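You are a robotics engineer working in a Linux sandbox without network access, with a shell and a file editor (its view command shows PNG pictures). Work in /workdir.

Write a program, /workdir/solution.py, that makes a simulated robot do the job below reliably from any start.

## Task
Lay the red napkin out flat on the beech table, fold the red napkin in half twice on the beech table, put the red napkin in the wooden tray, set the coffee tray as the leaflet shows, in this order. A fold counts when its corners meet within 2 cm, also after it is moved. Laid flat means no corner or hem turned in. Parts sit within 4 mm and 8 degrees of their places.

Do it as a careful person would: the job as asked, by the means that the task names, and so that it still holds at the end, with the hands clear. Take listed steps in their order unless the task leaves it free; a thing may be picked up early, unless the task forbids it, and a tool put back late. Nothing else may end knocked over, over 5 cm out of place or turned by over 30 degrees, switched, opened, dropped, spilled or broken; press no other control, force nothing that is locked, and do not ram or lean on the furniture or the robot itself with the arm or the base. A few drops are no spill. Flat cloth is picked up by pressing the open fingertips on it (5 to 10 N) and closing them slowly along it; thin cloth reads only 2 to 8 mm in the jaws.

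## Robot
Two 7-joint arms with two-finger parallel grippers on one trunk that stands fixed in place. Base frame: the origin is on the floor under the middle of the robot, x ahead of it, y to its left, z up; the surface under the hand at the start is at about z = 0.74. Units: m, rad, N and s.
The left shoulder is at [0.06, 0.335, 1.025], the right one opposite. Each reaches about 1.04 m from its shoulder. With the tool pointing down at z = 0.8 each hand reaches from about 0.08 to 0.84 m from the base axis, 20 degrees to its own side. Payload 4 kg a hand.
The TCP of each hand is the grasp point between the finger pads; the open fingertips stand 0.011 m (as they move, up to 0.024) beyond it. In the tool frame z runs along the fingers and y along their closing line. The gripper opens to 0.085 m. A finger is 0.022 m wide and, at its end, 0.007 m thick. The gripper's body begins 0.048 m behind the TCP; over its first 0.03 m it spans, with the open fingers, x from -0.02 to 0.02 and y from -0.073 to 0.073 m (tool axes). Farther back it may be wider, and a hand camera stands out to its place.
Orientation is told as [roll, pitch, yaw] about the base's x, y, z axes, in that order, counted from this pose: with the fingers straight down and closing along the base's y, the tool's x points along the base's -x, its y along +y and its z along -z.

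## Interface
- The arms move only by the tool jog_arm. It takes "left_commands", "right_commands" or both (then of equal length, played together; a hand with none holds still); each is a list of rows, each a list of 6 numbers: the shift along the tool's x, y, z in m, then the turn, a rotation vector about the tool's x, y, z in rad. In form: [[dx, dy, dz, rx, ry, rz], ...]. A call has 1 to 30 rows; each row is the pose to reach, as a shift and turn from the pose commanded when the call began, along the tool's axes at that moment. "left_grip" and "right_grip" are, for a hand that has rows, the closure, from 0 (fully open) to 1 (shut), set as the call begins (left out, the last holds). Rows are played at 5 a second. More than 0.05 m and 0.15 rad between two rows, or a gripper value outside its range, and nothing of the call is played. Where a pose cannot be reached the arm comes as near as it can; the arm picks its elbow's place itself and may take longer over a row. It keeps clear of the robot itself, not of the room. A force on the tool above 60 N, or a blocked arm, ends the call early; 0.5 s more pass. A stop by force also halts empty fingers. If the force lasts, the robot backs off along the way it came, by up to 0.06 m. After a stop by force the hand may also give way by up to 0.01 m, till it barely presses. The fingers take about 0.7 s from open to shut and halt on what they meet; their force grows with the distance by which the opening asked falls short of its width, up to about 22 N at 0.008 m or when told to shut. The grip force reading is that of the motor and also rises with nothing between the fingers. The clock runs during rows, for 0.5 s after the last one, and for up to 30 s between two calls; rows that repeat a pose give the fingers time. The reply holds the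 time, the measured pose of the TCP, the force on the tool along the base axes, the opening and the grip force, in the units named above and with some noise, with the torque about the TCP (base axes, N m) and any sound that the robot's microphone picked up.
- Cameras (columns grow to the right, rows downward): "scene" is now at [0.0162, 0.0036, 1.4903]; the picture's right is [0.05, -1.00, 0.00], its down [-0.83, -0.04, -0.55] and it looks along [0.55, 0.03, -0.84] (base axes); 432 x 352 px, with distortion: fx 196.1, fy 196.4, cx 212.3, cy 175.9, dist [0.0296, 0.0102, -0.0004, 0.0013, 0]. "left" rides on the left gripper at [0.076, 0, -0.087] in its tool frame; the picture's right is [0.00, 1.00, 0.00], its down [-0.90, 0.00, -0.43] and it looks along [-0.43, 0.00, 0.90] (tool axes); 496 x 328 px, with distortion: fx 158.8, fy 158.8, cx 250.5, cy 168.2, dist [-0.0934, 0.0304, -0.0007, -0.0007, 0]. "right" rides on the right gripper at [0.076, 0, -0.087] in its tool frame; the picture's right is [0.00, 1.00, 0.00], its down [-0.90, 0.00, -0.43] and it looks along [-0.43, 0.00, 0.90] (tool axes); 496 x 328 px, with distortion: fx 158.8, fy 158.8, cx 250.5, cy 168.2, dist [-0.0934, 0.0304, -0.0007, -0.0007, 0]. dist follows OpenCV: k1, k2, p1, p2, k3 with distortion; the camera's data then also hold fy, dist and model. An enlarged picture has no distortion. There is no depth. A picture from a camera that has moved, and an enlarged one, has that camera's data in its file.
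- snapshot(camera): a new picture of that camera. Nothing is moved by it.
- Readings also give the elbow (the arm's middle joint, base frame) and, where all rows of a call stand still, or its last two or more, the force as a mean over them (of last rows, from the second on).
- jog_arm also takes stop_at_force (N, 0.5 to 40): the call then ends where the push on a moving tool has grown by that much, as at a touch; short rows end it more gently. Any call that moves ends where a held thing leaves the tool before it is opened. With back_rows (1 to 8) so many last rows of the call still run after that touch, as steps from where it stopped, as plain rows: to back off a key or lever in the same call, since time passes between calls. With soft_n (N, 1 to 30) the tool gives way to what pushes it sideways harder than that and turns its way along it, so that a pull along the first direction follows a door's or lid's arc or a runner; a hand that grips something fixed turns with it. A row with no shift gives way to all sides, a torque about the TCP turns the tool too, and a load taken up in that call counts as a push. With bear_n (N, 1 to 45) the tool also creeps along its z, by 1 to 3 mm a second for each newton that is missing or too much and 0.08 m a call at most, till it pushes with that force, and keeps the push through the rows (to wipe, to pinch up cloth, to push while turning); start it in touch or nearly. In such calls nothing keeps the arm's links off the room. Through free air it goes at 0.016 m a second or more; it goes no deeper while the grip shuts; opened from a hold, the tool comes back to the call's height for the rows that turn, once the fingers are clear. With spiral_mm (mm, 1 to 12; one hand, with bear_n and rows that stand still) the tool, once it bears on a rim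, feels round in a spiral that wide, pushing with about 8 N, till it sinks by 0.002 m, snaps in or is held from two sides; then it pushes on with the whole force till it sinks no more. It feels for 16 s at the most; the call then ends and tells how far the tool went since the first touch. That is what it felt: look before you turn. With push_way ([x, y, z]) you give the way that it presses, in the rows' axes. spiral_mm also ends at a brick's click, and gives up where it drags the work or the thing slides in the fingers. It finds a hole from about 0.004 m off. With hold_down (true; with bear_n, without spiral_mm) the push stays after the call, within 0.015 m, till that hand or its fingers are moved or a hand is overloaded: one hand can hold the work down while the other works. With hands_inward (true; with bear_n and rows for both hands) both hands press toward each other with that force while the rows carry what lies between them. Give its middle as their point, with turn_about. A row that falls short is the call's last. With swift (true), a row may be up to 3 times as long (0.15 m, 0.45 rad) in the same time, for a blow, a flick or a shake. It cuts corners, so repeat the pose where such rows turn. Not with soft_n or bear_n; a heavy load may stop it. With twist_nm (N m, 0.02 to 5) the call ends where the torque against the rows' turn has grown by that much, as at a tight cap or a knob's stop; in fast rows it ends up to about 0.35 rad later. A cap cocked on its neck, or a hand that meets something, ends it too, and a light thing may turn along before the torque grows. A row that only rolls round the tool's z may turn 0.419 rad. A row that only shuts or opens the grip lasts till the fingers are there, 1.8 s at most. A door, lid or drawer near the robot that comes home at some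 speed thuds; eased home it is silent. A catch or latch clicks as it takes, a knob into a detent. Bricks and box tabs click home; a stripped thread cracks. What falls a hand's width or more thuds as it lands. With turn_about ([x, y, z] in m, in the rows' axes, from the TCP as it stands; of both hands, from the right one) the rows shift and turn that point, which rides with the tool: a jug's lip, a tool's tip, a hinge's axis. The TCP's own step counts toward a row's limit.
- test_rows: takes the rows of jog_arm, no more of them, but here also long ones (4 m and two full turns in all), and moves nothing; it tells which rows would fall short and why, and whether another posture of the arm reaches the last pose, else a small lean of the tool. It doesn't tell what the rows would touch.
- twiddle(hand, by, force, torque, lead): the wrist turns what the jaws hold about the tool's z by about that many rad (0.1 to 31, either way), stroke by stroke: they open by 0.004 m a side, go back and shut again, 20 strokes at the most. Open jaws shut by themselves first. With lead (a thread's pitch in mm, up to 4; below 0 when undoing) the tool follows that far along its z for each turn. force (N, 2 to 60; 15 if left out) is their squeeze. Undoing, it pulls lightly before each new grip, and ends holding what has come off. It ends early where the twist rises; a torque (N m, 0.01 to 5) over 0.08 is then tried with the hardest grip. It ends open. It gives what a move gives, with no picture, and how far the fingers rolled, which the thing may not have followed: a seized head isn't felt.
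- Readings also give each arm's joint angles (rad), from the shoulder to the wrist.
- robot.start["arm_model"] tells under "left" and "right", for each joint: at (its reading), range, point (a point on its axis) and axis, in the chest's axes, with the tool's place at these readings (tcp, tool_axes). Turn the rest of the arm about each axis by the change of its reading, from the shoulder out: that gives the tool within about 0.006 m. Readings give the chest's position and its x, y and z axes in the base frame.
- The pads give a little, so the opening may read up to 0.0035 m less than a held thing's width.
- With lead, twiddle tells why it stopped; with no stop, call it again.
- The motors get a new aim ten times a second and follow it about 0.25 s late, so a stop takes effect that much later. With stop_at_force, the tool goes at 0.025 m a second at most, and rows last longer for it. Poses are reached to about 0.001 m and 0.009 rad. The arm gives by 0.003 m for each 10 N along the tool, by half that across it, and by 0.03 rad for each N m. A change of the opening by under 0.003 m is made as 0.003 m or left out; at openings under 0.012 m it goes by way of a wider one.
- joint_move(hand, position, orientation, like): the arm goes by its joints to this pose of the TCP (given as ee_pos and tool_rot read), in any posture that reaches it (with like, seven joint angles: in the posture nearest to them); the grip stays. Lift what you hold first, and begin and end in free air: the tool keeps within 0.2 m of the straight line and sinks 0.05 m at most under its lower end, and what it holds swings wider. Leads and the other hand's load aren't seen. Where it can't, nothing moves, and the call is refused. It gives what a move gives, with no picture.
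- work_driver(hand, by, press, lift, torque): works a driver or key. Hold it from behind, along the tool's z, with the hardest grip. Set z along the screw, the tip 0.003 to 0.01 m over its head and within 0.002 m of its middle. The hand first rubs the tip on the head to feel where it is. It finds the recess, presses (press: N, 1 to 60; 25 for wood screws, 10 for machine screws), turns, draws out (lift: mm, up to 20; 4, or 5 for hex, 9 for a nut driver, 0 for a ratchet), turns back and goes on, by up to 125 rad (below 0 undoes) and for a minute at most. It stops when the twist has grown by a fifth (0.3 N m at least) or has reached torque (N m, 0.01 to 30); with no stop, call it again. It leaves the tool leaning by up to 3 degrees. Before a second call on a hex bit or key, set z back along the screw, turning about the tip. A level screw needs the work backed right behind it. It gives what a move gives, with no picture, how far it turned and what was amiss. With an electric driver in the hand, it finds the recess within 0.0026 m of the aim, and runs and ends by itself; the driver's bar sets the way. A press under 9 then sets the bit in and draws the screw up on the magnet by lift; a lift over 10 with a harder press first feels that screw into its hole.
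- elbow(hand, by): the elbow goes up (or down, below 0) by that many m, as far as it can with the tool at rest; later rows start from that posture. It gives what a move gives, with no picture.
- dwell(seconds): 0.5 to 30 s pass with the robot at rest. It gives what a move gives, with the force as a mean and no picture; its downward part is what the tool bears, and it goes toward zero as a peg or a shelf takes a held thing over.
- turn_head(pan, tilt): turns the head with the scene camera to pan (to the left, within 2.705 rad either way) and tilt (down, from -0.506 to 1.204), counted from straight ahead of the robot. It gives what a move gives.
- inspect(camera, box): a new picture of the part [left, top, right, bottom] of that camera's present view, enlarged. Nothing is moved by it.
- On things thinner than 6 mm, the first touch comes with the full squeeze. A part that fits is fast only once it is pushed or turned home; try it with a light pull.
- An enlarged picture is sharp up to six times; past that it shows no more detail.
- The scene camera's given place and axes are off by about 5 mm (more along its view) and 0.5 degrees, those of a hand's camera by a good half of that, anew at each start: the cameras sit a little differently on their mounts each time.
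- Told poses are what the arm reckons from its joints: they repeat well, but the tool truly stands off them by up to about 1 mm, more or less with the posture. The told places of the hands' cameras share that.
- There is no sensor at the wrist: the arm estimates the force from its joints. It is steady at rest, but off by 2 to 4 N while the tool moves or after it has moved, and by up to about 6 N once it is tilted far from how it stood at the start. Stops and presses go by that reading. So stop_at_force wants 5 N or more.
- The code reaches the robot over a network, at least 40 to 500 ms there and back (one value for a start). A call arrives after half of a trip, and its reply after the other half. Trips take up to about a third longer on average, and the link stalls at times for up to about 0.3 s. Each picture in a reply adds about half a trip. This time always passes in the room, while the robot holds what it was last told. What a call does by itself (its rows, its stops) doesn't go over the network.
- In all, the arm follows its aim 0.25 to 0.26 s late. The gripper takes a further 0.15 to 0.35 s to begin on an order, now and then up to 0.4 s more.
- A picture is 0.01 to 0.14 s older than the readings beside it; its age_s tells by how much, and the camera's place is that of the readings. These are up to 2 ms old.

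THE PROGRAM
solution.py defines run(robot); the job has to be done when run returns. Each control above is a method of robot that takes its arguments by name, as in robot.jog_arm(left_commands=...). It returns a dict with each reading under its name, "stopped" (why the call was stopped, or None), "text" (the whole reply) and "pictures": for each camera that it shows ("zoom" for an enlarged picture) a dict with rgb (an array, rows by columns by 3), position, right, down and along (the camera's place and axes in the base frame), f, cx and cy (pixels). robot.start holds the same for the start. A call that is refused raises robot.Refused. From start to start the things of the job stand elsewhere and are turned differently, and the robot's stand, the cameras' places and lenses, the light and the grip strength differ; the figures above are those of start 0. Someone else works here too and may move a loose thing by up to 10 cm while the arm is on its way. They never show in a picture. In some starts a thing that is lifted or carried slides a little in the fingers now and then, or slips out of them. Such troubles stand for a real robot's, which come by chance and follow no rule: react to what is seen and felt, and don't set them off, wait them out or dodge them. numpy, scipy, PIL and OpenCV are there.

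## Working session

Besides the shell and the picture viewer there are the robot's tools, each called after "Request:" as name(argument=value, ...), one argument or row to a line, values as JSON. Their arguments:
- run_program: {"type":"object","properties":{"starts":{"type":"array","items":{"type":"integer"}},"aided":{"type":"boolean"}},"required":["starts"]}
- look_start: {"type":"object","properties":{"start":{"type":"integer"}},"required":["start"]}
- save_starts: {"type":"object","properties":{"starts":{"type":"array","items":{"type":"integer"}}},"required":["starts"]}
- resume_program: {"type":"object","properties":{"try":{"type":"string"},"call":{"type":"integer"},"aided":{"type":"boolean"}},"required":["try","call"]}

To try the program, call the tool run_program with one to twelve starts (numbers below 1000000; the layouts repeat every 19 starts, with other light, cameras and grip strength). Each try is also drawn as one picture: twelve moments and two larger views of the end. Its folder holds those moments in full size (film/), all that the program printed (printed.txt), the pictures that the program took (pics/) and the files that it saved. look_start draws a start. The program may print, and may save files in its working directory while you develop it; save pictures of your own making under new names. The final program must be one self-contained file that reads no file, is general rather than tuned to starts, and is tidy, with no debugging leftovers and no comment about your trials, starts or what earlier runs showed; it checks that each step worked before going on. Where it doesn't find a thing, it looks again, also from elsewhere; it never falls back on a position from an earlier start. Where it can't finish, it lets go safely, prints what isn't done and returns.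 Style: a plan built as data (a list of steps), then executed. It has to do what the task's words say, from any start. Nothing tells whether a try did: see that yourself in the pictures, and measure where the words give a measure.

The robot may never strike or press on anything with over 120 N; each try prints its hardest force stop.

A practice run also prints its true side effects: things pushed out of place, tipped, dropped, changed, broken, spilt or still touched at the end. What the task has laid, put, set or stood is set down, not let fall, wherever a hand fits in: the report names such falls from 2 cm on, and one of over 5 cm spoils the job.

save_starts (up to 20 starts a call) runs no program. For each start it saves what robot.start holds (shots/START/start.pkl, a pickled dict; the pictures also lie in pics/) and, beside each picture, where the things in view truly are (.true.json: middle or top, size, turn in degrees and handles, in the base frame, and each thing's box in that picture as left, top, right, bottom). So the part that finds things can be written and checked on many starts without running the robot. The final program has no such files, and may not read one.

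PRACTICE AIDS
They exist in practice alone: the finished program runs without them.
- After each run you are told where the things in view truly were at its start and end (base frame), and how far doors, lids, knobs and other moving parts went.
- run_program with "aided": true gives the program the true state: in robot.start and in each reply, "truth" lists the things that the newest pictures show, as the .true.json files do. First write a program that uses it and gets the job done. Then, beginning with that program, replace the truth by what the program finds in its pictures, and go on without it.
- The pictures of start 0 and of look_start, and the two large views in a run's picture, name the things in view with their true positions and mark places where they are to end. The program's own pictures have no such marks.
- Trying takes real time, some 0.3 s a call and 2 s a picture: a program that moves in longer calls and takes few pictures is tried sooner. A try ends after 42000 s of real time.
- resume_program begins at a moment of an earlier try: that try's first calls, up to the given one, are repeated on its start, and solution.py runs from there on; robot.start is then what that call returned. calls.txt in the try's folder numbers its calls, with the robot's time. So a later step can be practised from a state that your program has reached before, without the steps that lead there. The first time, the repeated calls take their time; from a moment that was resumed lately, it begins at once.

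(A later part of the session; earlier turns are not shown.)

View /tmp/m0.png

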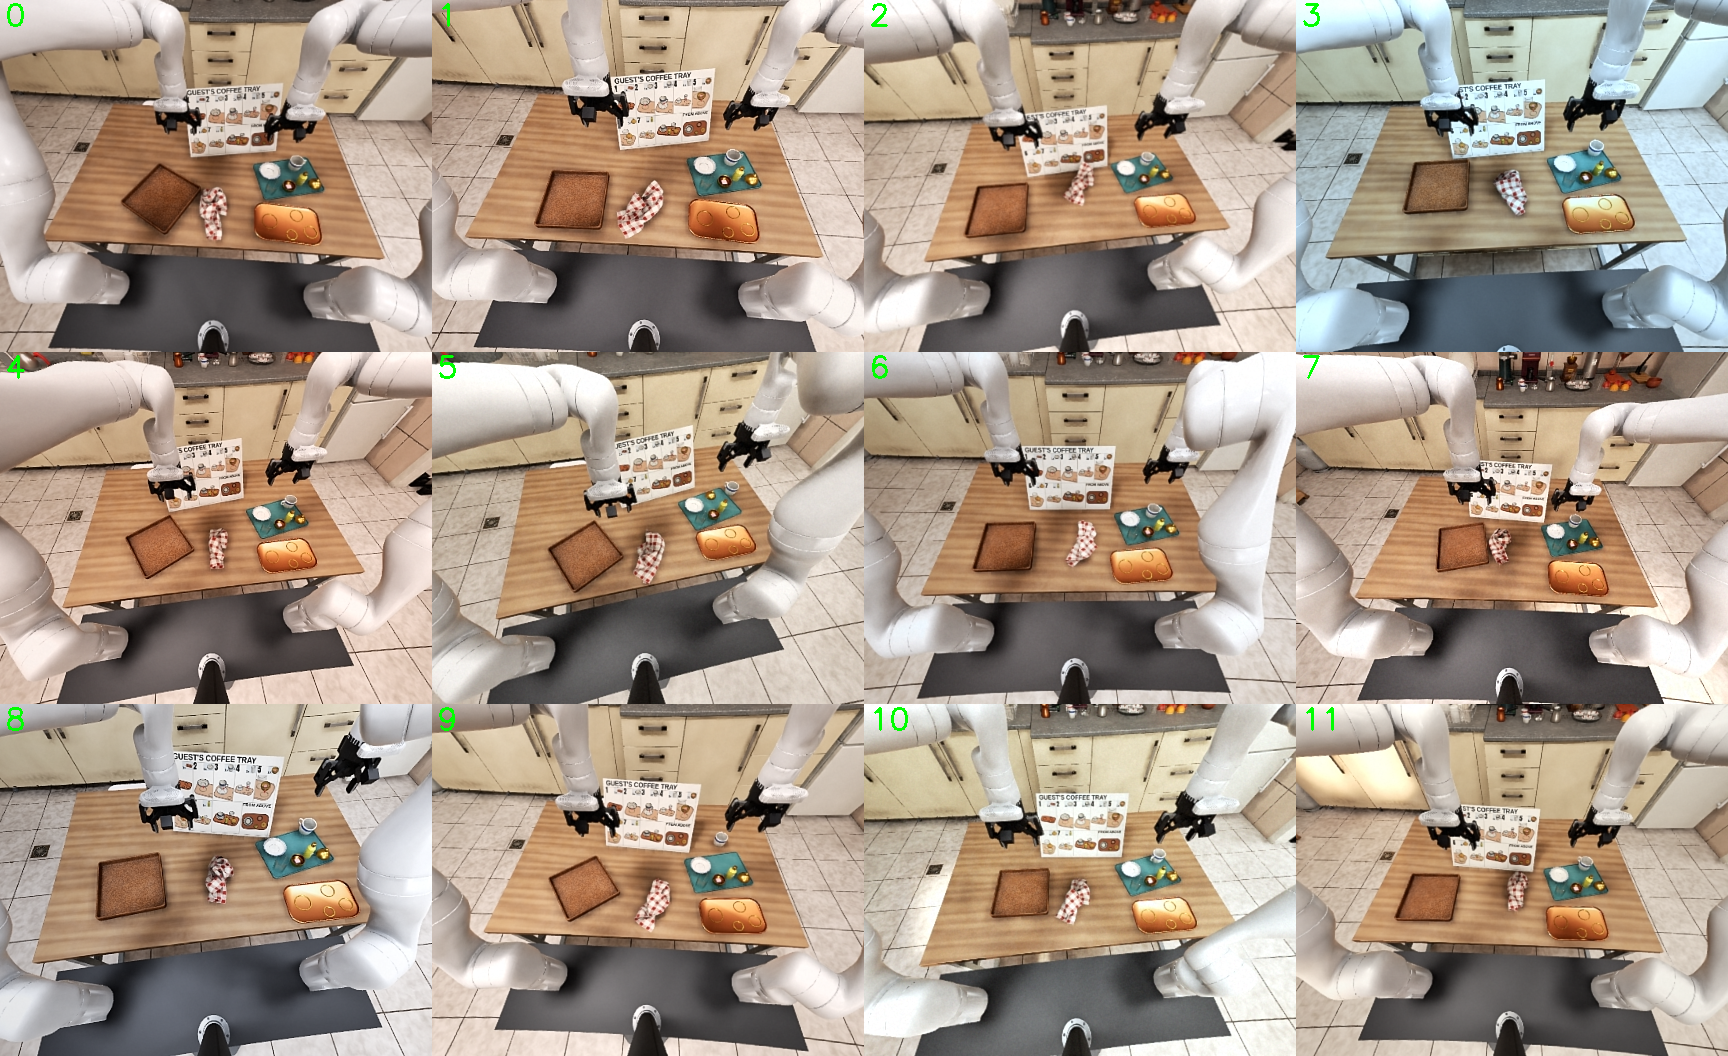

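View /tmp/m1.png

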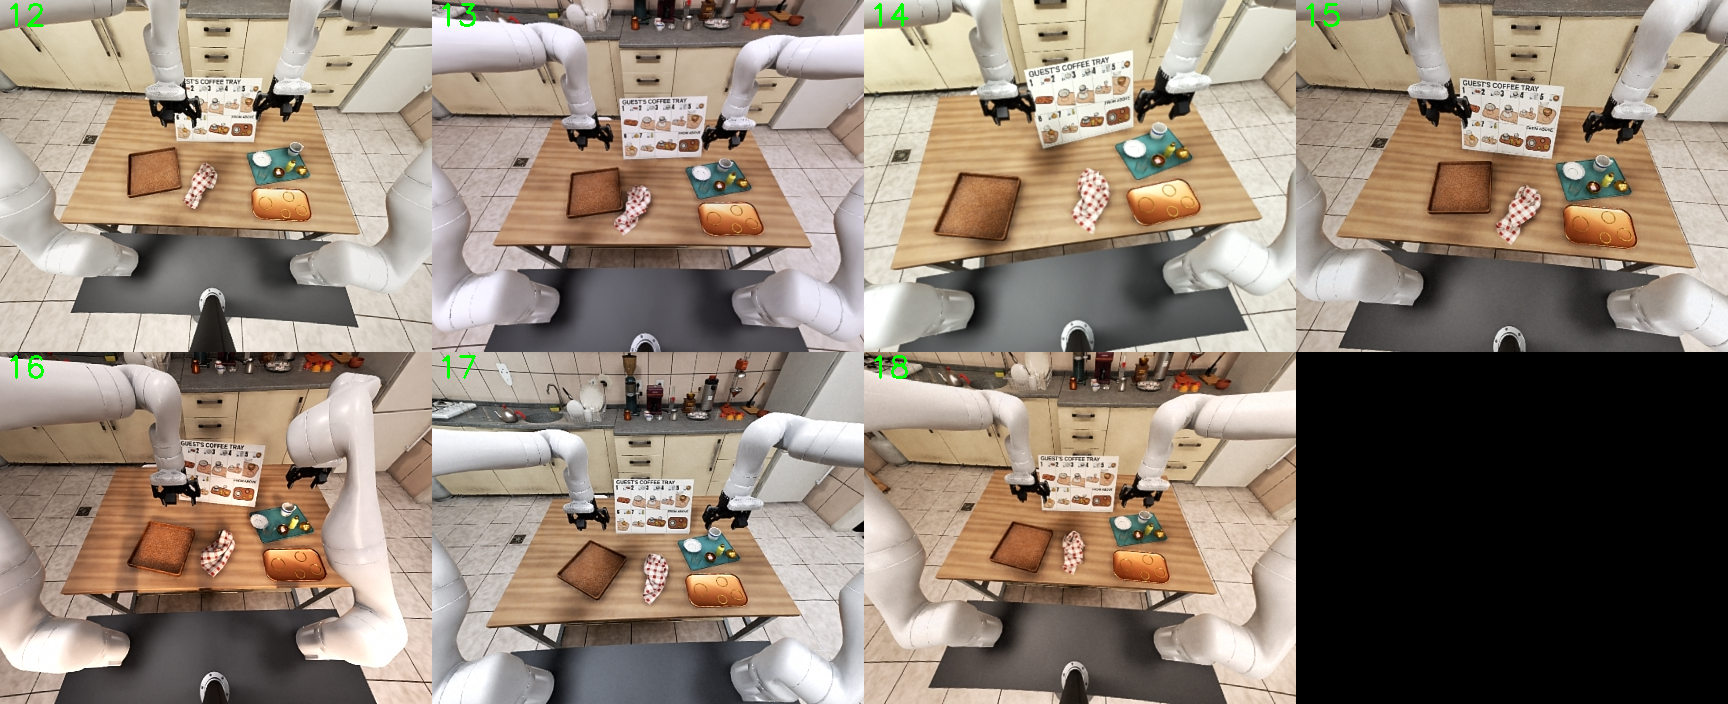

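```bash
cd /workdir; cat > /tmp/a.py <<'E'
import pickle,json,cv2,numpy as np
T={}
for i in range(19):
    d={}
    for c in ['scene','left','right']:
        for t in json.load(open(f'shots/{i}/pics/000_{c}.true.json'))['things']:
            d.setdefault(t['name'],t)
    T[i]=d
names=[]
for i in T:
    for n in T[i]:
        if n not in names: names.append(n)
for n in names:
    print(n)
    for i in T:
        t=T[i].get(n)
        if t: print('  ',i,{k:v for k,v in t.items() if k not in('name','box','corners','tilt')})
E
python3 /tmp/a.py | sed "s/'//g"
```

```text
red napkin
   0 {centre: [0.348, 0.021, 0.762], top_z: 0.807, own_corners: [[0.337, 0.018, 0.741], [0.433, 0.04, 0.741], [0.354, 0.007, 0.788], [0.227, 0.003, 0.741]], lies_open: 0.21}
   1 {centre: [0.346, 0.019, 0.76], top_z: 0.795, own_corners: [[0.354, 0.036, 0.74], [0.446, -0.009, 0.741], [0.328, 0.013, 0.792], [0.217, 0.081, 0.741]], lies_open: 0.25}
   2 {centre: [0.491, -0.089, 0.761], top_z: 0.798, own_corners: [[0.479, -0.089, 0.74], [0.573, -0.099, 0.746], [0.446, -0.112, 0.765], [0.361, -0.079, 0.741]], lies_open: 0.21}
   3 {centre: [0.48, -0.033, 0.764], top_z: 0.807, own_corners: [[0.466, -0.039, 0.741], [0.576, -0.016, 0.742], [0.507, -0.066, 0.787], [0.37, -0.054, 0.741]], lies_open: 0.2}
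   4 {centre: [0.393, -0.076, 0.765], top_z: 0.815, own_corners: [[0.376, -0.076, 0.741], [0.478, -0.062, 0.741], [0.379, -0.099, 0.75], [0.279, -0.066, 0.741]], lies_open: 0.17}
   5 {centre: [0.34, -0.109, 0.754], top_z: 0.797, own_corners: [[0.338, -0.097, 0.741], [0.453, -0.119, 0.748], [0.37, -0.1, 0.79], [0.215, -0.046, 0.741]], lies_open: 0.24}
   6 {centre: [0.428, -0.045, 0.756], top_z: 0.784, own_corners: [[0.427, -0.021, 0.74], [0.536, -0.038, 0.743], [0.394, -0.109, 0.743], [0.315, 0.027, 0.741]], lies_open: 0.23}
   7 {centre: [0.459, 0.06, 0.762], top_z: 0.81, own_corners: [[0.443, 0.043, 0.741], [0.549, 0.063, 0.741], [0.384, 0.028, 0.769], [0.36, 0.055, 0.741]], lies_open: 0.18}
   8 {centre: [0.432, -0.078, 0.761], top_z: 0.801, own_corners: [[0.413, -0.092, 0.741], [0.522, -0.097, 0.742], [0.389, -0.096, 0.765], [0.337, -0.049, 0.741]], lies_open: 0.18}
   9 {centre: [0.361, -0.025, 0.759], top_z: 0.795, own_corners: [[0.367, -0.006, 0.741], [0.458, -0.035, 0.741], [0.347, -0.081, 0.755], [0.223, -0.006, 0.741]], lies_open: 0.22}
   10 {centre: [0.419, -0.043, 0.756], top_z: 0.795, own_corners: [[0.399, -0.043, 0.74], [0.508, -0.057, 0.741], [0.383, -0.073, 0.745], [0.303, 0.003, 0.741]], lies_open: 0.22}
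   11 {centre: [0.459, -0.019, 0.762], top_z: 0.803, own_corners: [[0.443, -0.025, 0.741], [0.546, -0.038, 0.741], [0.467, -0.051, 0.786], [0.35, 0.019, 0.741]], lies_open: 0.18}
   12 {centre: [0.406, 0.063, 0.758], top_z: 0.797, own_corners: [[0.388, 0.068, 0.741], [0.506, 0.062, 0.741], [0.395, 0.022, 0.766], [0.277, 0.096, 0.741]], lies_open: 0.22}
   13 {centre: [0.415, 0.04, 0.762], top_z: 0.799, own_corners: [[0.423, 0.049, 0.741], [0.529, 0.017, 0.741], [0.375, -0.003, 0.775], [0.283, 0.09, 0.741]], lies_open: 0.24}
   14 {centre: [0.363, -0.114, 0.758], top_z: 0.799, own_corners: [[0.373, -0.104, 0.741], [0.487, -0.116, 0.742], [0.338, -0.164, 0.773], [0.219, -0.091, 0.741]], lies_open: 0.27}
   15 {centre: [0.353, -0.018, 0.762], top_z: 0.798, own_corners: [[0.359, -0.01, 0.74], [0.462, -0.035, 0.744], [0.319, -0.063, 0.777], [0.214, 0.016, 0.741]], lies_open: 0.24}
   16 {centre: [0.426, -0.048, 0.758], top_z: 0.797, own_corners: [[0.416, -0.039, 0.741], [0.531, -0.052, 0.742], [0.465, -0.033, 0.767], [0.311, 0.015, 0.742]], lies_open: 0.25}
   17 {centre: [0.445, -0.069, 0.757], top_z: 0.787, own_corners: [[0.455, -0.05, 0.741], [0.56, -0.061, 0.741], [0.465, -0.117, 0.78], [0.316, -0.015, 0.741]], lies_open: 0.26}
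   18 {centre: [0.432, 0.039, 0.758], top_z: 0.797, own_corners: [[0.427, 0.034, 0.741], [0.537, 0.047, 0.741], [0.455, 0.009, 0.785], [0.292, 0.025, 0.741]], lies_open: 0.23}
beech table
   0 {top: [0.6, 0.03, 0.74], size: [1.23, 0.79], yaw: -90.0}
   1 {top: [0.6, 0.03, 0.74], size: [1.23, 0.79], yaw: -90.0}
   2 {top: [0.6, -0.07, 0.74], size: [1.23, 0.79], yaw: -90.0}
   3 {top: [0.65, -0.02, 0.74], size: [1.23, 0.79], yaw: -90.0}
   4 {top: [0.6, -0.07, 0.74], size: [1.23, 0.79], yaw: -90.0}
   5 {top: [0.6, -0.12, 0.74], size: [1.23, 0.79], yaw: -90.0}
   6 {top: [0.6, -0.02, 0.74], size: [1.23, 0.79], yaw: -90.0}
   7 {top: [0.6, 0.03, 0.74], size: [1.23, 0.79], yaw: -90.0}
   8 {top: [0.6, -0.07, 0.74], size: [1.23, 0.79], yaw: -90.0}
   9 {top: [0.6, 0.03, 0.74], size: [1.23, 0.79], yaw: -90.0}
   10 {top: [0.6, -0.07, 0.74], size: [1.23, 0.79], yaw: -90.0}
   11 {top: [0.6, 0.03, 0.74], size: [1.23, 0.79], yaw: -90.0}
   12 {top: [0.6, 0.03, 0.74], size: [1.23, 0.79], yaw: -90.0}
   13 {top: [0.65, -0.02, 0.74], size: [1.23, 0.79], yaw: -90.0}
   14 {top: [0.6, -0.07, 0.74], size: [1.23, 0.79], yaw: -90.0}
   15 {top: [0.6, 0.03, 0.74], size: [1.23, 0.79], yaw: -90.0}
   16 {top: [0.65, -0.02, 0.74], size: [1.23, 0.79], yaw: -90.0}
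   17 {top: [0.65, -0.02, 0.74], size: [1.23, 0.79], yaw: -90.0}
   18 {top: [0.65, 0.03, 0.74], size: [1.23, 0.79], yaw: -90.0}
wooden tray inside
   0 {top: [0.395, 0.237, 0.745], size: [0.226, 0.226], yaw: -120.0}
   1 {top: [0.362, 0.293, 0.745], size: [0.226, 0.226], yaw: -89.0}
   2 {top: [0.385, 0.294, 0.745], size: [0.226, 0.226], yaw: -91.0}
   3 {top: [0.512, 0.258, 0.745], size: [0.226, 0.226], yaw: -89.0}
   4 {top: [0.425, 0.191, 0.745], size: [0.226, 0.226], yaw: -62.0}
   5 {top: [0.387, 0.171, 0.745], size: [0.226, 0.226], yaw: -62.0}
   6 {top: [0.405, 0.304, 0.745], size: [0.226, 0.226], yaw: -89.0}
   7 {top: [0.449, 0.246, 0.745], size: [0.226, 0.226], yaw: -78.0}
   8 {top: [0.44, 0.253, 0.745], size: [0.226, 0.226], yaw: -85.0}
   9 {top: [0.412, 0.296, 0.745], size: [0.226, 0.226], yaw: -55.0}
   10 {top: [0.471, 0.196, 0.745], size: [0.226, 0.226], yaw: -92.0}
   11 {top: [0.405, 0.384, 0.745], size: [0.226, 0.226], yaw: -89.0}
   12 {top: [0.456, 0.303, 0.745], size: [0.226, 0.226], yaw: -76.0}
   13 {top: [0.489, 0.235, 0.745], size: [0.226, 0.226], yaw: -81.0}
   14 {top: [0.376, 0.291, 0.745], size: [0.226, 0.226], yaw: -103.0}
   15 {top: [0.431, 0.234, 0.745], size: [0.226, 0.226], yaw: -85.0}
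   16 {top: [0.441, 0.217, 0.745], size: [0.226, 0.226], yaw: -104.0}
   17 {top: [0.484, 0.227, 0.745], size: [0.226, 0.226], yaw: -120.0}
   18 {top: [0.428, 0.29, 0.745], size: [0.226, 0.226], yaw: -102.0}
copper coffee tray
   0 {centre: [0.305, -0.269, 0.745], size: [0.25, 0.15, 0.011], yaw: -94.0, foot_top_z: [0.74, 0.751]}
   1 {centre: [0.305, -0.273, 0.745], size: [0.25, 0.15, 0.011], yaw: -94.0, foot_top_z: [0.74, 0.751]}
   2 {centre: [0.302, -0.441, 0.745], size: [0.25, 0.15, 0.011], yaw: -90.0, foot_top_z: [0.74, 0.751]}
   3 {centre: [0.359, -0.357, 0.745], size: [0.25, 0.15, 0.011], yaw: -88.0, foot_top_z: [0.74, 0.751]}
   4 {centre: [0.308, -0.382, 0.745], size: [0.25, 0.15, 0.011], yaw: -89.0, foot_top_z: [0.74, 0.751]}
   5 {centre: [0.32, -0.45, 0.745], size: [0.25, 0.15, 0.011], yaw: -90.0, foot_top_z: [0.74, 0.751]}
   6 {centre: [0.306, -0.285, 0.745], size: [0.25, 0.15, 0.011], yaw: -86.0, foot_top_z: [0.74, 0.751]}
   7 {centre: [0.302, -0.292, 0.745], size: [0.25, 0.15, 0.011], yaw: -92.0, foot_top_z: [0.74, 0.751]}
   8 {centre: [0.292, -0.434, 0.745], size: [0.25, 0.15, 0.011], yaw: -90.0, foot_top_z: [0.74, 0.751]}
   9 {centre: [0.307, -0.33, 0.745], size: [0.25, 0.15, 0.011], yaw: -87.0, foot_top_z: [0.74, 0.751]}
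   10 {centre: [0.301, -0.406, 0.745], size: [0.25, 0.15, 0.011], yaw: -90.0, foot_top_z: [0.74, 0.751]}
   11 {centre: [0.302, -0.274, 0.745], size: [0.25, 0.15, 0.011], yaw: -89.0, foot_top_z: [0.74, 0.751]}
   12 {centre: [0.312, -0.288, 0.745], size: [0.25, 0.15, 0.011], yaw: -91.0, foot_top_z: [0.74, 0.751]}
   13 {centre: [0.359, -0.357, 0.745], size: [0.25, 0.15, 0.011], yaw: -89.0, foot_top_z: [0.74, 0.751]}
   14 {centre: [0.303, -0.367, 0.745], size: [0.25, 0.15, 0.011], yaw: -84.0, foot_top_z: [0.74, 0.751]}
   15 {centre: [0.31, -0.3, 0.745], size: [0.25, 0.15, 0.011], yaw: -90.0, foot_top_z: [0.74, 0.751]}
   16 {centre: [0.342, -0.355, 0.745], size: [0.25, 0.15, 0.011], yaw: -91.0, foot_top_z: [0.74, 0.751]}
   17 {centre: [0.356, -0.328, 0.745], size: [0.25, 0.15, 0.011], yaw: -91.0, foot_top_z: [0.74, 0.751]}
   18 {centre: [0.35, -0.285, 0.745], size: [0.25, 0.15, 0.011], yaw: -92.0, foot_top_z: [0.74, 0.751]}
coffee saucer
   0 {centre: [0.54, -0.227, 0.754], size: [0.092, 0.092, 0.02], yaw: -78.0, foot_top_z: [0.744, 0.764]}
   1 {centre: [0.54, -0.227, 0.754], size: [0.092, 0.092, 0.02], yaw: -78.0, foot_top_z: [0.744, 0.764]}
   2 {centre: [0.54, -0.327, 0.754], size: [0.092, 0.092, 0.02], yaw: -78.0, foot_top_z: [0.744, 0.764]}
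   3 {centre: [0.59, -0.277, 0.754], size: [0.092, 0.092, 0.02], yaw: -78.0, foot_top_z: [0.744, 0.764]}
   4 {centre: [0.54, -0.327, 0.754], size: [0.092, 0.092, 0.02], yaw: -78.0, foot_top_z: [0.744, 0.764]}
   5 {centre: [0.54, -0.377, 0.754], size: [0.092, 0.092, 0.02], yaw: -78.0, foot_top_z: [0.744, 0.764]}
   6 {centre: [0.54, -0.277, 0.754], size: [0.092, 0.092, 0.02], yaw: -78.0, foot_top_z: [0.744, 0.764]}
   7 {centre: [0.54, -0.227, 0.754], size: [0.092, 0.092, 0.02], yaw: -78.0, foot_top_z: [0.744, 0.764]}
   8 {centre: [0.54, -0.327, 0.754], size: [0.092, 0.092, 0.02], yaw: -78.0, foot_top_z: [0.744, 0.764]}
   9 {centre: [0.54, -0.227, 0.754], size: [0.092, 0.092, 0.02], yaw: -78.0, foot_top_z: [0.744, 0.764]}
   10 {centre: [0.54, -0.327, 0.754], size: [0.092, 0.092, 0.02], yaw: -78.0, foot_top_z: [0.744, 0.764]}
   11 {centre: [0.54, -0.227, 0.754], size: [0.092, 0.092, 0.02], yaw: -78.0, foot_top_z: [0.744, 0.764]}
   12 {centre: [0.54, -0.227, 0.754], size: [0.092, 0.092, 0.02], yaw: -78.0, foot_top_z: [0.744, 0.764]}
   13 {centre: [0.59, -0.277, 0.754], size: [0.092, 0.092, 0.02], yaw: -78.0, foot_top_z: [0.744, 0.764]}
   14 {centre: [0.543, -0.323, 0.754], size: [0.092, 0.092, 0.02], yaw: -75.0, foot_top_z: [0.744, 0.764]}
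   15 {centre: [0.54, -0.227, 0.754], size: [0.092, 0.092, 0.02], yaw: -78.0, foot_top_z: [0.744, 0.764]}
   16 {centre: [0.564, -0.243, 0.757], size: [0.092, 0.092, 0.02], yaw: 92.0, foot_top_z: [0.741, 0.773]}
   17 {centre: [0.59, -0.277, 0.754], size: [0.092, 0.092, 0.02], yaw: -78.0, foot_top_z: [0.744, 0.764]}
   18 {centre: [0.59, -0.227, 0.754], size: [0.092, 0.092, 0.02], yaw: -78.0, foot_top_z: [0.744, 0.764]}
small water tumbler
   0 {centre: [0.441, -0.219, 0.78], size: [0.05, 0.048, 0.072], yaw: -78.0, foot_top_z: [0.744, 0.816]}
   1 {centre: [0.441, -0.218, 0.78], size: [0.05, 0.048, 0.072], yaw: -78.0, foot_top_z: [0.744, 0.816]}
   2 {centre: [0.441, -0.319, 0.78], size: [0.05, 0.048, 0.072], yaw: -78.0, foot_top_z: [0.744, 0.816]}
   3 {centre: [0.491, -0.269, 0.78], size: [0.05, 0.048, 0.072], yaw: -78.0, foot_top_z: [0.744, 0.816]}
   4 {centre: [0.441, -0.318, 0.78], size: [0.05, 0.048, 0.072], yaw: -78.0, foot_top_z: [0.744, 0.816]}
   5 {centre: [0.441, -0.368, 0.78], size: [0.05, 0.048, 0.072], yaw: -78.0, foot_top_z: [0.744, 0.816]}
   6 {centre: [0.441, -0.269, 0.78], size: [0.05, 0.048, 0.072], yaw: -78.0, foot_top_z: [0.744, 0.816]}
   7 {centre: [0.441, -0.219, 0.78], size: [0.05, 0.048, 0.072], yaw: -78.0, foot_top_z: [0.744, 0.816]}
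   8 {centre: [0.441, -0.319, 0.78], size: [0.05, 0.048, 0.072], yaw: -78.0, foot_top_z: [0.744, 0.816]}
   9 {centre: [0.441, -0.219, 0.78], size: [0.05, 0.048, 0.072], yaw: -78.0, foot_top_z: [0.744, 0.816]}
   10 {centre: [0.441, -0.319, 0.78], size: [0.05, 0.048, 0.072], yaw: -78.0, foot_top_z: [0.744, 0.816]}
   11 {centre: [0.441, -0.219, 0.78], size: [0.05, 0.048, 0.072], yaw: -78.0, foot_top_z: [0.744, 0.816]}
   12 {centre: [0.441, -0.219, 0.78], size: [0.05, 0.048, 0.072], yaw: -78.0, foot_top_z: [0.744, 0.816]}
   13 {centre: [0.491, -0.268, 0.78], size: [0.05, 0.048, 0.072], yaw: -78.0, foot_top_z: [0.744, 0.816]}
   14 {centre: [0.443, -0.32, 0.78], size: [0.05, 0.048, 0.072], yaw: -75.0, foot_top_z: [0.744, 0.816]}
   15 {centre: [0.441, -0.219, 0.78], size: [0.05, 0.048, 0.072], yaw: -78.0, foot_top_z: [0.744, 0.816]}
   16 {centre: [0.491, -0.269, 0.78], size: [0.05, 0.048, 0.072], yaw: -78.0, foot_top_z: [0.744, 0.816]}
   17 {centre: [0.491, -0.269, 0.78], size: [0.05, 0.048, 0.072], yaw: -78.0, foot_top_z: [0.744, 0.816]}
   18 {centre: [0.491, -0.219, 0.78], size: [0.05, 0.048, 0.072], yaw: -78.0, foot_top_z: [0.744, 0.816]}
brass sweet dish
   0 {centre: [0.462, -0.298, 0.757], size: [0.054, 0.054, 0.027], yaw: -78.0, foot_top_z: [0.744, 0.771]}
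   1 {centre: [0.462, -0.298, 0.757], size: [0.054, 0.054, 0.027], yaw: -78.0, foot_top_z: [0.744, 0.771]}
   2 {centre: [0.462, -0.398, 0.757], size: [0.054, 0.054, 0.027], yaw: -78.0, foot_top_z: [0.744, 0.771]}
   3 {centre: [0.512, -0.348, 0.757], size: [0.054, 0.054, 0.027], yaw: -78.0, foot_top_z: [0.744, 0.771]}
   4 {centre: [0.462, -0.398, 0.757], size: [0.054, 0.054, 0.027], yaw: -78.0, foot_top_z: [0.744, 0.771]}
   5 {centre: [0.462, -0.448, 0.757], size: [0.054, 0.054, 0.027], yaw: -78.0, foot_top_z: [0.744, 0.771]}
   6 {centre: [0.462, -0.348, 0.757], size: [0.054, 0.054, 0.027], yaw: -78.0, foot_top_z: [0.744, 0.771]}
   7 {centre: [0.462, -0.298, 0.757], size: [0.054, 0.054, 0.027], yaw: -78.0, foot_top_z: [0.744, 0.771]}
   8 {centre: [0.462, -0.398, 0.757], size: [0.054, 0.054, 0.027], yaw: -78.0, foot_top_z: [0.744, 0.771]}
   9 {centre: [0.462, -0.298, 0.757], size: [0.054, 0.054, 0.027], yaw: -78.0, foot_top_z: [0.744, 0.771]}
   10 {centre: [0.462, -0.398, 0.757], size: [0.054, 0.054, 0.027], yaw: -78.0, foot_top_z: [0.744, 0.771]}
   11 {centre: [0.462, -0.298, 0.757], size: [0.054, 0.054, 0.027], yaw: -78.0, foot_top_z: [0.744, 0.771]}
   12 {centre: [0.462, -0.298, 0.757], size: [0.054, 0.054, 0.027], yaw: -78.0, foot_top_z: [0.744, 0.771]}
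   13 {centre: [0.512, -0.348, 0.757], size: [0.054, 0.054, 0.027], yaw: -78.0, foot_top_z: [0.744, 0.771]}
   14 {centre: [0.468, -0.398, 0.757], size: [0.054, 0.054, 0.027], yaw: -75.0, foot_top_z: [0.744, 0.771]}
   15 {centre: [0.462, -0.298, 0.757], size: [0.054, 0.054, 0.027], yaw: -78.0, foot_top_z: [0.744, 0.771]}
   16 {centre: [0.512, -0.348, 0.757], size: [0.054, 0.054, 0.027], yaw: -78.0, foot_top_z: [0.744, 0.771]}
   17 {centre: [0.512, -0.348, 0.757], size: [0.054, 0.054, 0.027], yaw: -78.0, foot_top_z: [0.744, 0.771]}
   18 {centre: [0.512, -0.298, 0.757], size: [0.054, 0.054, 0.027], yaw: -78.0, foot_top_z: [0.744, 0.771]}
lemon cologne bottle
   0 {centre: [0.493, -0.353, 0.784], size: [0.03, 0.03, 0.08], yaw: -78.0, foot_top_z: [0.744, 0.824]}
   1 {centre: [0.493, -0.353, 0.784], size: [0.03, 0.03, 0.08], yaw: -78.0, foot_top_z: [0.744, 0.824]}
   2 {centre: [0.493, -0.453, 0.784], size: [0.03, 0.03, 0.08], yaw: -78.0, foot_top_z: [0.744, 0.824]}
   3 {centre: [0.543, -0.403, 0.784], size: [0.03, 0.03, 0.08], yaw: -78.0, foot_top_z: [0.744, 0.824]}
   4 {centre: [0.493, -0.453, 0.784], size: [0.03, 0.03, 0.08], yaw: -78.0, foot_top_z: [0.744, 0.824]}
   5 {centre: [0.493, -0.503, 0.784], size: [0.03, 0.03, 0.08], yaw: -78.0, foot_top_z: [0.744, 0.824]}
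   6 {centre: [0.493, -0.403, 0.784], size: [0.03, 0.03, 0.08], yaw: -78.0, foot_top_z: [0.744, 0.824]}
   7 {centre: [0.493, -0.353, 0.784], size: [0.03, 0.03, 0.08], yaw: -78.0, foot_top_z: [0.744, 0.824]}
   8 {centre: [0.493, -0.453, 0.784], size: [0.03, 0.03, 0.08], yaw: -78.0, foot_top_z: [0.744, 0.824]}
   9 {centre: [0.493, -0.353, 0.784], size: [0.03, 0.03, 0.08], yaw: -78.0, foot_top_z: [0.744, 0.824]}
   10 {centre: [0.493, -0.453, 0.784], size: [0.03, 0.03, 0.08], yaw: -78.0, foot_top_z: [0.744, 0.824]}
   11 {centre: [0.493, -0.353, 0.784], size: [0.03, 0.03, 0.08], yaw: -78.0, foot_top_z: [0.744, 0.824]}
   12 {centre: [0.493, -0.353, 0.784], size: [0.03, 0.03, 0.08], yaw: -78.0, foot_top_z: [0.744, 0.824]}
   13 {centre: [0.543, -0.403, 0.784], size: [0.03, 0.03, 0.08], yaw: -78.0, foot_top_z: [0.744, 0.824]}
   14 {centre: [0.502, -0.451, 0.784], size: [0.03, 0.03, 0.08], yaw: -75.0, foot_top_z: [0.744, 0.824]}
   15 {centre: [0.493, -0.353, 0.784], size: [0.03, 0.03, 0.08], yaw: -78.0, foot_top_z: [0.744, 0.824]}
   16 {centre: [0.543, -0.403, 0.784], size: [0.03, 0.03, 0.08], yaw: -78.0, foot_top_z: [0.744, 0.824]}
   17 {centre: [0.543, -0.403, 0.784], size: [0.03, 0.03, 0.08], yaw: -78.0, foot_top_z: [0.744, 0.824]}
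   18 {centre: [0.543, -0.353, 0.784], size: [0.03, 0.03, 0.08], yaw: -78.0, foot_top_z: [0.744, 0.824]}
guest cup
   0 {centre: [0.577, -0.352, 0.772], size: [0.073, 0.057, 0.055], yaw: -78.0, foot_top_z: [0.744, 0.799]}
   1 {centre: [0.577, -0.352, 0.772], size: [0.073, 0.057, 0.055], yaw: -78.0, foot_top_z: [0.744, 0.799]}
   2 {centre: [0.577, -0.452, 0.772], size: [0.073, 0.057, 0.055], yaw: -78.0, foot_top_z: [0.744, 0.799]}
   3 {centre: [0.666, -0.424, 0.772], size: [0.073, 0.057, 0.055], yaw: -9.0, foot_top_z: [0.744, 0.799]}
   4 {centre: [0.586, -0.476, 0.772], size: [0.073, 0.057, 0.055], yaw: 94.0, foot_top_z: [0.744, 0.799]}
   5 {centre: [0.605, -0.595, 0.768], size: [0.073, 0.057, 0.055], yaw: 23.0, foot_top_z: [0.74, 0.795]}
   6 {centre: [0.577, -0.402, 0.772], size: [0.073, 0.057, 0.055], yaw: -78.0, foot_top_z: [0.744, 0.799]}
   7 {centre: [0.606, -0.333, 0.772], size: [0.073, 0.057, 0.055], yaw: -14.0, foot_top_z: [0.744, 0.799]}
   8 {centre: [0.622, -0.474, 0.776], size: [0.073, 0.057, 0.055], yaw: 37.0, foot_top_z: [0.741, 0.811]}
   9 {centre: [0.701, -0.339, 0.768], size: [0.073, 0.057, 0.055], yaw: -13.0, foot_top_z: [0.74, 0.795]}
   10 {centre: [0.592, -0.465, 0.772], size: [0.073, 0.057, 0.055], yaw: 113.0, foot_top_z: [0.744, 0.799]}
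   11 {centre: [0.609, -0.355, 0.772], size: [0.073, 0.057, 0.055], yaw: 36.0, foot_top_z: [0.744, 0.799]}
   12 {centre: [0.596, -0.402, 0.772], size: [0.073, 0.057, 0.055], yaw: -74.0, foot_top_z: [0.744, 0.799]}
   13 {centre: [0.627, -0.402, 0.772], size: [0.073, 0.057, 0.055], yaw: -78.0, foot_top_z: [0.744, 0.799]}
   14 {centre: [0.618, -0.442, 0.772], size: [0.073, 0.057, 0.055], yaw: -17.0, foot_top_z: [0.744, 0.799]}
   15 {centre: [0.577, -0.352, 0.772], size: [0.073, 0.057, 0.055], yaw: -78.0, foot_top_z: [0.744, 0.799]}
   16 {centre: [0.627, -0.402, 0.772], size: [0.073, 0.057, 0.055], yaw: -78.0, foot_top_z: [0.744, 0.799]}
   17 {centre: [0.662, -0.409, 0.772], size: [0.073, 0.057, 0.055], yaw: -20.0, foot_top_z: [0.744, 0.799]}
   18 {centre: [0.627, -0.352, 0.772], size: [0.073, 0.057, 0.055], yaw: -78.0, foot_top_z: [0.744, 0.799]}
domed dish lid
   0 {centre: [0.486, -0.415, 0.767], size: [0.055, 0.055, 0.046], yaw: -78.0, foot_top_z: [0.744, 0.79]}
   1 {centre: [0.486, -0.414, 0.767], size: [0.055, 0.055, 0.046], yaw: -78.0, foot_top_z: [0.744, 0.79]}
   2 {centre: [0.486, -0.515, 0.767], size: [0.055, 0.055, 0.046], yaw: -78.0, foot_top_z: [0.744, 0.79]}
   3 {centre: [0.536, -0.465, 0.767], size: [0.055, 0.055, 0.046], yaw: -78.0, foot_top_z: [0.744, 0.79]}
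   4 {centre: [0.486, -0.514, 0.767], size: [0.055, 0.055, 0.046], yaw: -78.0, foot_top_z: [0.744, 0.79]}
   5 {centre: [0.589, -0.488, 0.767], size: [0.055, 0.055, 0.046], yaw: 20.0, foot_top_z: [0.744, 0.79]}
   6 {centre: [0.486, -0.465, 0.767], size: [0.055, 0.055, 0.046], yaw: -78.0, foot_top_z: [0.744, 0.79]}
   7 {centre: [0.486, -0.415, 0.767], size: [0.055, 0.055, 0.046], yaw: -78.0, foot_top_z: [0.744, 0.79]}
   8 {centre: [0.486, -0.515, 0.767], size: [0.055, 0.055, 0.046], yaw: -78.0, foot_top_z: [0.744, 0.79]}
   9 {centre: [0.486, -0.415, 0.767], size: [0.055, 0.055, 0.046], yaw: -78.0, foot_top_z: [0.744, 0.79]}
   10 {centre: [0.486, -0.515, 0.767], size: [0.055, 0.055, 0.046], yaw: -78.0, foot_top_z: [0.744, 0.79]}
   11 {centre: [0.486, -0.415, 0.767], size: [0.055, 0.055, 0.046], yaw: -78.0, foot_top_z: [0.744, 0.79]}
   12 {centre: [0.486, -0.415, 0.767], size: [0.055, 0.055, 0.046], yaw: -78.0, foot_top_z: [0.744, 0.79]}
   13 {centre: [0.536, -0.464, 0.767], size: [0.055, 0.055, 0.046], yaw: -78.0, foot_top_z: [0.744, 0.79]}
   14 {centre: [0.498, -0.513, 0.767], size: [0.055, 0.055, 0.046], yaw: -75.0, foot_top_z: [0.744, 0.79]}
   15 {centre: [0.486, -0.415, 0.767], size: [0.055, 0.055, 0.046], yaw: -78.0, foot_top_z: [0.744, 0.79]}
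   16 {centre: [0.536, -0.464, 0.767], size: [0.055, 0.055, 0.046], yaw: -78.0, foot_top_z: [0.744, 0.79]}
   17 {centre: [0.536, -0.465, 0.767], size: [0.055, 0.055, 0.046], yaw: -78.0, foot_top_z: [0.744, 0.79]}
   18 {centre: [0.536, -0.415, 0.767], size: [0.055, 0.055, 0.046], yaw: -78.0, foot_top_z: [0.744, 0.79]}
crockery tray
   0 {centre: [0.52, -0.305, 0.744], size: [0.27, 0.19, 0.009], yaw: -78.0, foot_top_z: [0.74, 0.749]}
   1 {centre: [0.52, -0.305, 0.744], size: [0.27, 0.19, 0.009], yaw: -78.0, foot_top_z: [0.74, 0.749]}
   2 {centre: [0.52, -0.405, 0.744], size: [0.27, 0.19, 0.009], yaw: -78.0, foot_top_z: [0.74, 0.749]}
   3 {centre: [0.57, -0.355, 0.744], size: [0.27, 0.19, 0.009], yaw: -78.0, foot_top_z: [0.74, 0.749]}
   4 {centre: [0.52, -0.405, 0.744], size: [0.27, 0.19, 0.009], yaw: -78.0, foot_top_z: [0.74, 0.749]}
   5 {centre: [0.52, -0.455, 0.744], size: [0.27, 0.19, 0.009], yaw: -78.0, foot_top_z: [0.74, 0.749]}
   6 {centre: [0.52, -0.355, 0.744], size: [0.27, 0.19, 0.009], yaw: -78.0, foot_top_z: [0.74, 0.749]}
   7 {centre: [0.52, -0.305, 0.744], size: [0.27, 0.19, 0.009], yaw: -78.0, foot_top_z: [0.74, 0.749]}
   8 {centre: [0.52, -0.405, 0.744], size: [0.27, 0.19, 0.009], yaw: -78.0, foot_top_z: [0.74, 0.749]}
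   9 {centre: [0.52, -0.305, 0.744], size: [0.27, 0.19, 0.009], yaw: -78.0, foot_top_z: [0.74, 0.749]}
   10 {centre: [0.52, -0.405, 0.744], size: [0.27, 0.19, 0.009], yaw: -78.0, foot_top_z: [0.74, 0.749]}
   11 {centre: [0.52, -0.305, 0.744], size: [0.27, 0.19, 0.009], yaw: -78.0, foot_top_z: [0.74, 0.749]}
   12 {centre: [0.52, -0.305, 0.744], size: [0.27, 0.19, 0.009], yaw: -78.0, foot_top_z: [0.74, 0.749]}
   13 {centre: [0.57, -0.355, 0.744], size: [0.27, 0.19, 0.009], yaw: -78.0, foot_top_z: [0.74, 0.749]}
   14 {centre: [0.526, -0.402, 0.744], size: [0.27, 0.19, 0.009], yaw: -75.0, foot_top_z: [0.74, 0.749]}
   15 {centre: [0.52, -0.305, 0.744], size: [0.27, 0.19, 0.009], yaw: -78.0, foot_top_z: [0.74, 0.749]}
   16 {centre: [0.57, -0.355, 0.744], size: [0.27, 0.19, 0.009], yaw: -78.0, foot_top_z: [0.74, 0.749]}
   17 {centre: [0.57, -0.355, 0.744], size: [0.27, 0.19, 0.009], yaw: -78.0, foot_top_z: [0.74, 0.749]}
   18 {centre: [0.57, -0.305, 0.744], size: [0.27, 0.19, 0.009], yaw: -78.0, foot_top_z: [0.74, 0.749]}
wooden tray
   0 {centre: [0.395, 0.237, 0.754], size: [0.24, 0.24, 0.028], yaw: -120.0, foot_top_z: [0.74, 0.768]}
   1 {centre: [0.362, 0.293, 0.754], size: [0.24, 0.24, 0.028], yaw: -89.0, foot_top_z: [0.74, 0.768]}
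   2 {centre: [0.385, 0.294, 0.754], size: [0.24, 0.24, 0.028], yaw: -91.0, foot_top_z: [0.74, 0.768]}
   3 {centre: [0.512, 0.258, 0.754], size: [0.24, 0.24, 0.028], yaw: -89.0, foot_top_z: [0.74, 0.768]}
   4 {centre: [0.425, 0.191, 0.754], size: [0.24, 0.24, 0.028], yaw: -62.0, foot_top_z: [0.74, 0.768]}
   5 {centre: [0.387, 0.171, 0.754], size: [0.24, 0.24, 0.028], yaw: -62.0, foot_top_z: [0.74, 0.768]}
   6 {centre: [0.405, 0.304, 0.754], size: [0.24, 0.24, 0.028], yaw: -89.0, foot_top_z: [0.74, 0.768]}
   7 {centre: [0.449, 0.246, 0.754], size: [0.24, 0.24, 0.028], yaw: -78.0, foot_top_z: [0.74, 0.768]}
   8 {centre: [0.44, 0.253, 0.754], size: [0.24, 0.24, 0.028], yaw: -85.0, foot_top_z: [0.74, 0.768]}
   9 {centre: [0.412, 0.296, 0.754], size: [0.24, 0.24, 0.028], yaw: -55.0, foot_top_z: [0.74, 0.768]}
   10 {centre: [0.471, 0.196, 0.754], size: [0.24, 0.24, 0.028], yaw: -92.0, foot_top_z: [0.74, 0.768]}
   11 {centre: [0.405, 0.384, 0.754], size: [0.24, 0.24, 0.028], yaw: -89.0, foot_top_z: [0.74, 0.768]}
   12 {centre: [0.456, 0.303, 0.754], size: [0.24, 0.24, 0.028], yaw: -76.0, foot_top_z: [0.74, 0.768]}
   13 {centre: [0.489, 0.235, 0.754], size: [0.24, 0.24, 0.028], yaw: -81.0, foot_top_z: [0.74, 0.768]}
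   14 {centre: [0.376, 0.291, 0.754], size: [0.24, 0.24, 0.028], yaw: -103.0, foot_top_z: [0.74, 0.768]}
   15 {centre: [0.431, 0.234, 0.754], size: [0.24, 0.24, 0.028], yaw: -85.0, foot_top_z: [0.74, 0.768]}
   16 {centre: [0.441, 0.217, 0.754], size: [0.24, 0.24, 0.028], yaw: -104.0, foot_top_z: [0.74, 0.768]}
   17 {centre: [0.484, 0.227, 0.754], size: [0.24, 0.24, 0.028], yaw: -120.0, foot_top_z: [0.74, 0.768]}
   18 {centre: [0.428, 0.29, 0.754], size: [0.24, 0.24, 0.028], yaw: -102.0, foot_top_z: [0.74, 0.768]}
coffee tray leaflet
   0 {centre: [0.74, -0.052, 0.873], size: [0.42, 0.193, 0.265], yaw: -82.0, foot_top_z: [0.74, 1.005]}
   1 {centre: [0.754, -0.041, 0.873], size: [0.42, 0.193, 0.265], yaw: -79.0, foot_top_z: [0.74, 1.005]}
   2 {centre: [0.657, -0.023, 0.873], size: [0.42, 0.193, 0.265], yaw: -86.0, foot_top_z: [0.74, 1.005]}
   3 {centre: [0.766, 0.015, 0.873], size: [0.42, 0.193, 0.265], yaw: -86.0, foot_top_z: [0.74, 1.005]}
   4 {centre: [0.74, -0.042, 0.873], size: [0.42, 0.193, 0.265], yaw: -83.0, foot_top_z: [0.74, 1.005]}
   5 {centre: [0.735, -0.209, 0.873], size: [0.42, 0.193, 0.265], yaw: -82.0, foot_top_z: [0.74, 1.005]}
   6 {centre: [0.713, 0.02, 0.873], size: [0.42, 0.193, 0.265], yaw: -90.0, foot_top_z: [0.74, 1.005]}
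   7 {centre: [0.722, 0.027, 0.873], size: [0.42, 0.193, 0.265], yaw: -94.0, foot_top_z: [0.74, 1.005]}
   8 {centre: [0.743, -0.138, 0.873], size: [0.42, 0.193, 0.265], yaw: -102.0, foot_top_z: [0.74, 1.005]}
   9 {centre: [0.738, 0.02, 0.873], size: [0.42, 0.193, 0.265], yaw: -94.0, foot_top_z: [0.74, 1.005]}
   11 {centre: [0.675, 0.103, 0.873], size: [0.42, 0.193, 0.265], yaw: -94.0, foot_top_z: [0.74, 1.005]}
   12 {centre: [0.757, 0.012, 0.873], size: [0.42, 0.193, 0.265], yaw: -89.0, foot_top_z: [0.74, 1.005]}
   13 {centre: [0.802, -0.088, 0.873], size: [0.42, 0.193, 0.265], yaw: -88.0, foot_top_z: [0.74, 1.005]}
   14 {centre: [0.737, -0.135, 0.873], size: [0.42, 0.193, 0.265], yaw: -81.0, foot_top_z: [0.74, 1.005]}
   15 {centre: [0.722, 0.065, 0.873], size: [0.42, 0.193, 0.265], yaw: -94.0, foot_top_z: [0.74, 1.005]}
   16 {centre: [0.808, -0.052, 0.873], size: [0.42, 0.193, 0.265], yaw: -100.0, foot_top_z: [0.74, 1.005]}
   17 {centre: [0.792, -0.078, 0.873], size: [0.42, 0.193, 0.265], yaw: -93.0, foot_top_z: [0.74, 1.005]}
   18 {centre: [0.775, 0.031, 0.873], size: [0.42, 0.193, 0.265], yaw: -89.0, foot_top_z: [0.74, 1.005]}
```

```bash
cd /workdir; mkdir -p dev; cat > dev/base.py <<'E'
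import numpy as np, cv2, time, pickle
from scipy.spatial.transform import Rotation as Rot
R0 = np.diag([-1.0, 1.0, -1.0])
def rot_of(rpy): return Rot.from_euler('xyz', rpy).as_matrix() @ R0
def down(yaw=0.0, pitch=0.0, roll=0.0): return rot_of([roll, pitch, yaw])
class Bot:
    def __init__(s, robot):
        s.r = robot; s.last = robot.start
        s.cmd = {h: (np.array(s.last[h+'_ee_pos']), rot_of(s.last[h+'_tool_rot'])) for h in ('left','right')}
    def pose(s,h): return np.array(s.last[h+'_ee_pos']), rot_of(s.last[h+'_tool_rot'])
    def go(s, step=0.04, ang=0.13, grips={}, hold=1, opts={}, **goals):
        n=1
        for h,(p,R) in goals.items():
            p0,Rr=s.cmd[h]
            n=max(n,int(np.ceil(np.linalg.norm(np.array(p)-p0)/step)),int(np.ceil(Rot.from_matrix(Rr.T@R).magnitude()/ang)))
        kw={}
        for h,(p,R) in goals.items():
            p0,Rr=s.cmd[h]
            d=Rr.T@(np.array(p)-p0); w=Rot.from_matrix(Rr.T@R).as_rotvec()
            kw[h+'_commands']=[list(map(float,np.r_[d,w]*min(1,(i+1)/n))) for i in range(n+hold)]
            if h in grips: kw[h+'_grip']=grips[h]
        t=time.time()
        s.last=s.r.jog_arm(**kw,**opts)
        for h,(p,R) in goals.items():
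            s.cmd[h]=(np.array(p,float),R) if not s.last['stopped'] else s.pose(h)
        print('go',n,round(time.time()-t,1),s.last['time'],s.last['stopped'],{h:(s.last[h+'_ee_pos'],s.last[h+'_tool_rot'],s.last[h+'_contact_force'],s.last[h+'_finger_gap']) for h in goals}, list(s.last['pictures']))
        return s.last
E
cat dev/base.py > solution.py; cat >> solution.py <<'E'
def run(robot):
    b=Bot(robot)
    b.go(left=([0.40,0.35,1.05],down()), right=([0.40,-0.45,1.05],down()))
    print(b.last['text'])
    t=time.time()
    r=robot.inspect(camera='scene',box=[180,75,290,165]); print(time.time()-t, r['text'], {k:v for k,v in r['pictures']['zoom'].items() if k!='rgb'}, r['pictures']['zoom']['rgb'].shape)
    robot.inspect(camera='scene',box=[180,85,240,135])
    robot.inspect(camera='scene',box=[230,85,290,135])
    robot.inspect(camera='scene',box=[180,115,240,165])
    robot.inspect(camera='scene',box=[230,115,290,165])
    robot.inspect(camera='scene',box=[245,150,330,205])
    robot.inspect(camera='scene',box=[245,195,330,250])
    robot.inspect(camera='scene',box=[180,180,250,250])
    b.go(left=([0.42,0.02,0.9],down()), right=([0.56,-0.31,0.93],down()))
    robot.inspect(camera='left',box=[150,10,350,180])
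    robot.inspect(camera='right',box=[100,0,400,200])
    b.go(left=([0.42,0.3,1.0],down()), right=([0.38,-0.27,0.9],down()))
    robot.inspect(camera='right',box=[130,0,370,160])
E
```

```text
(no output)
```

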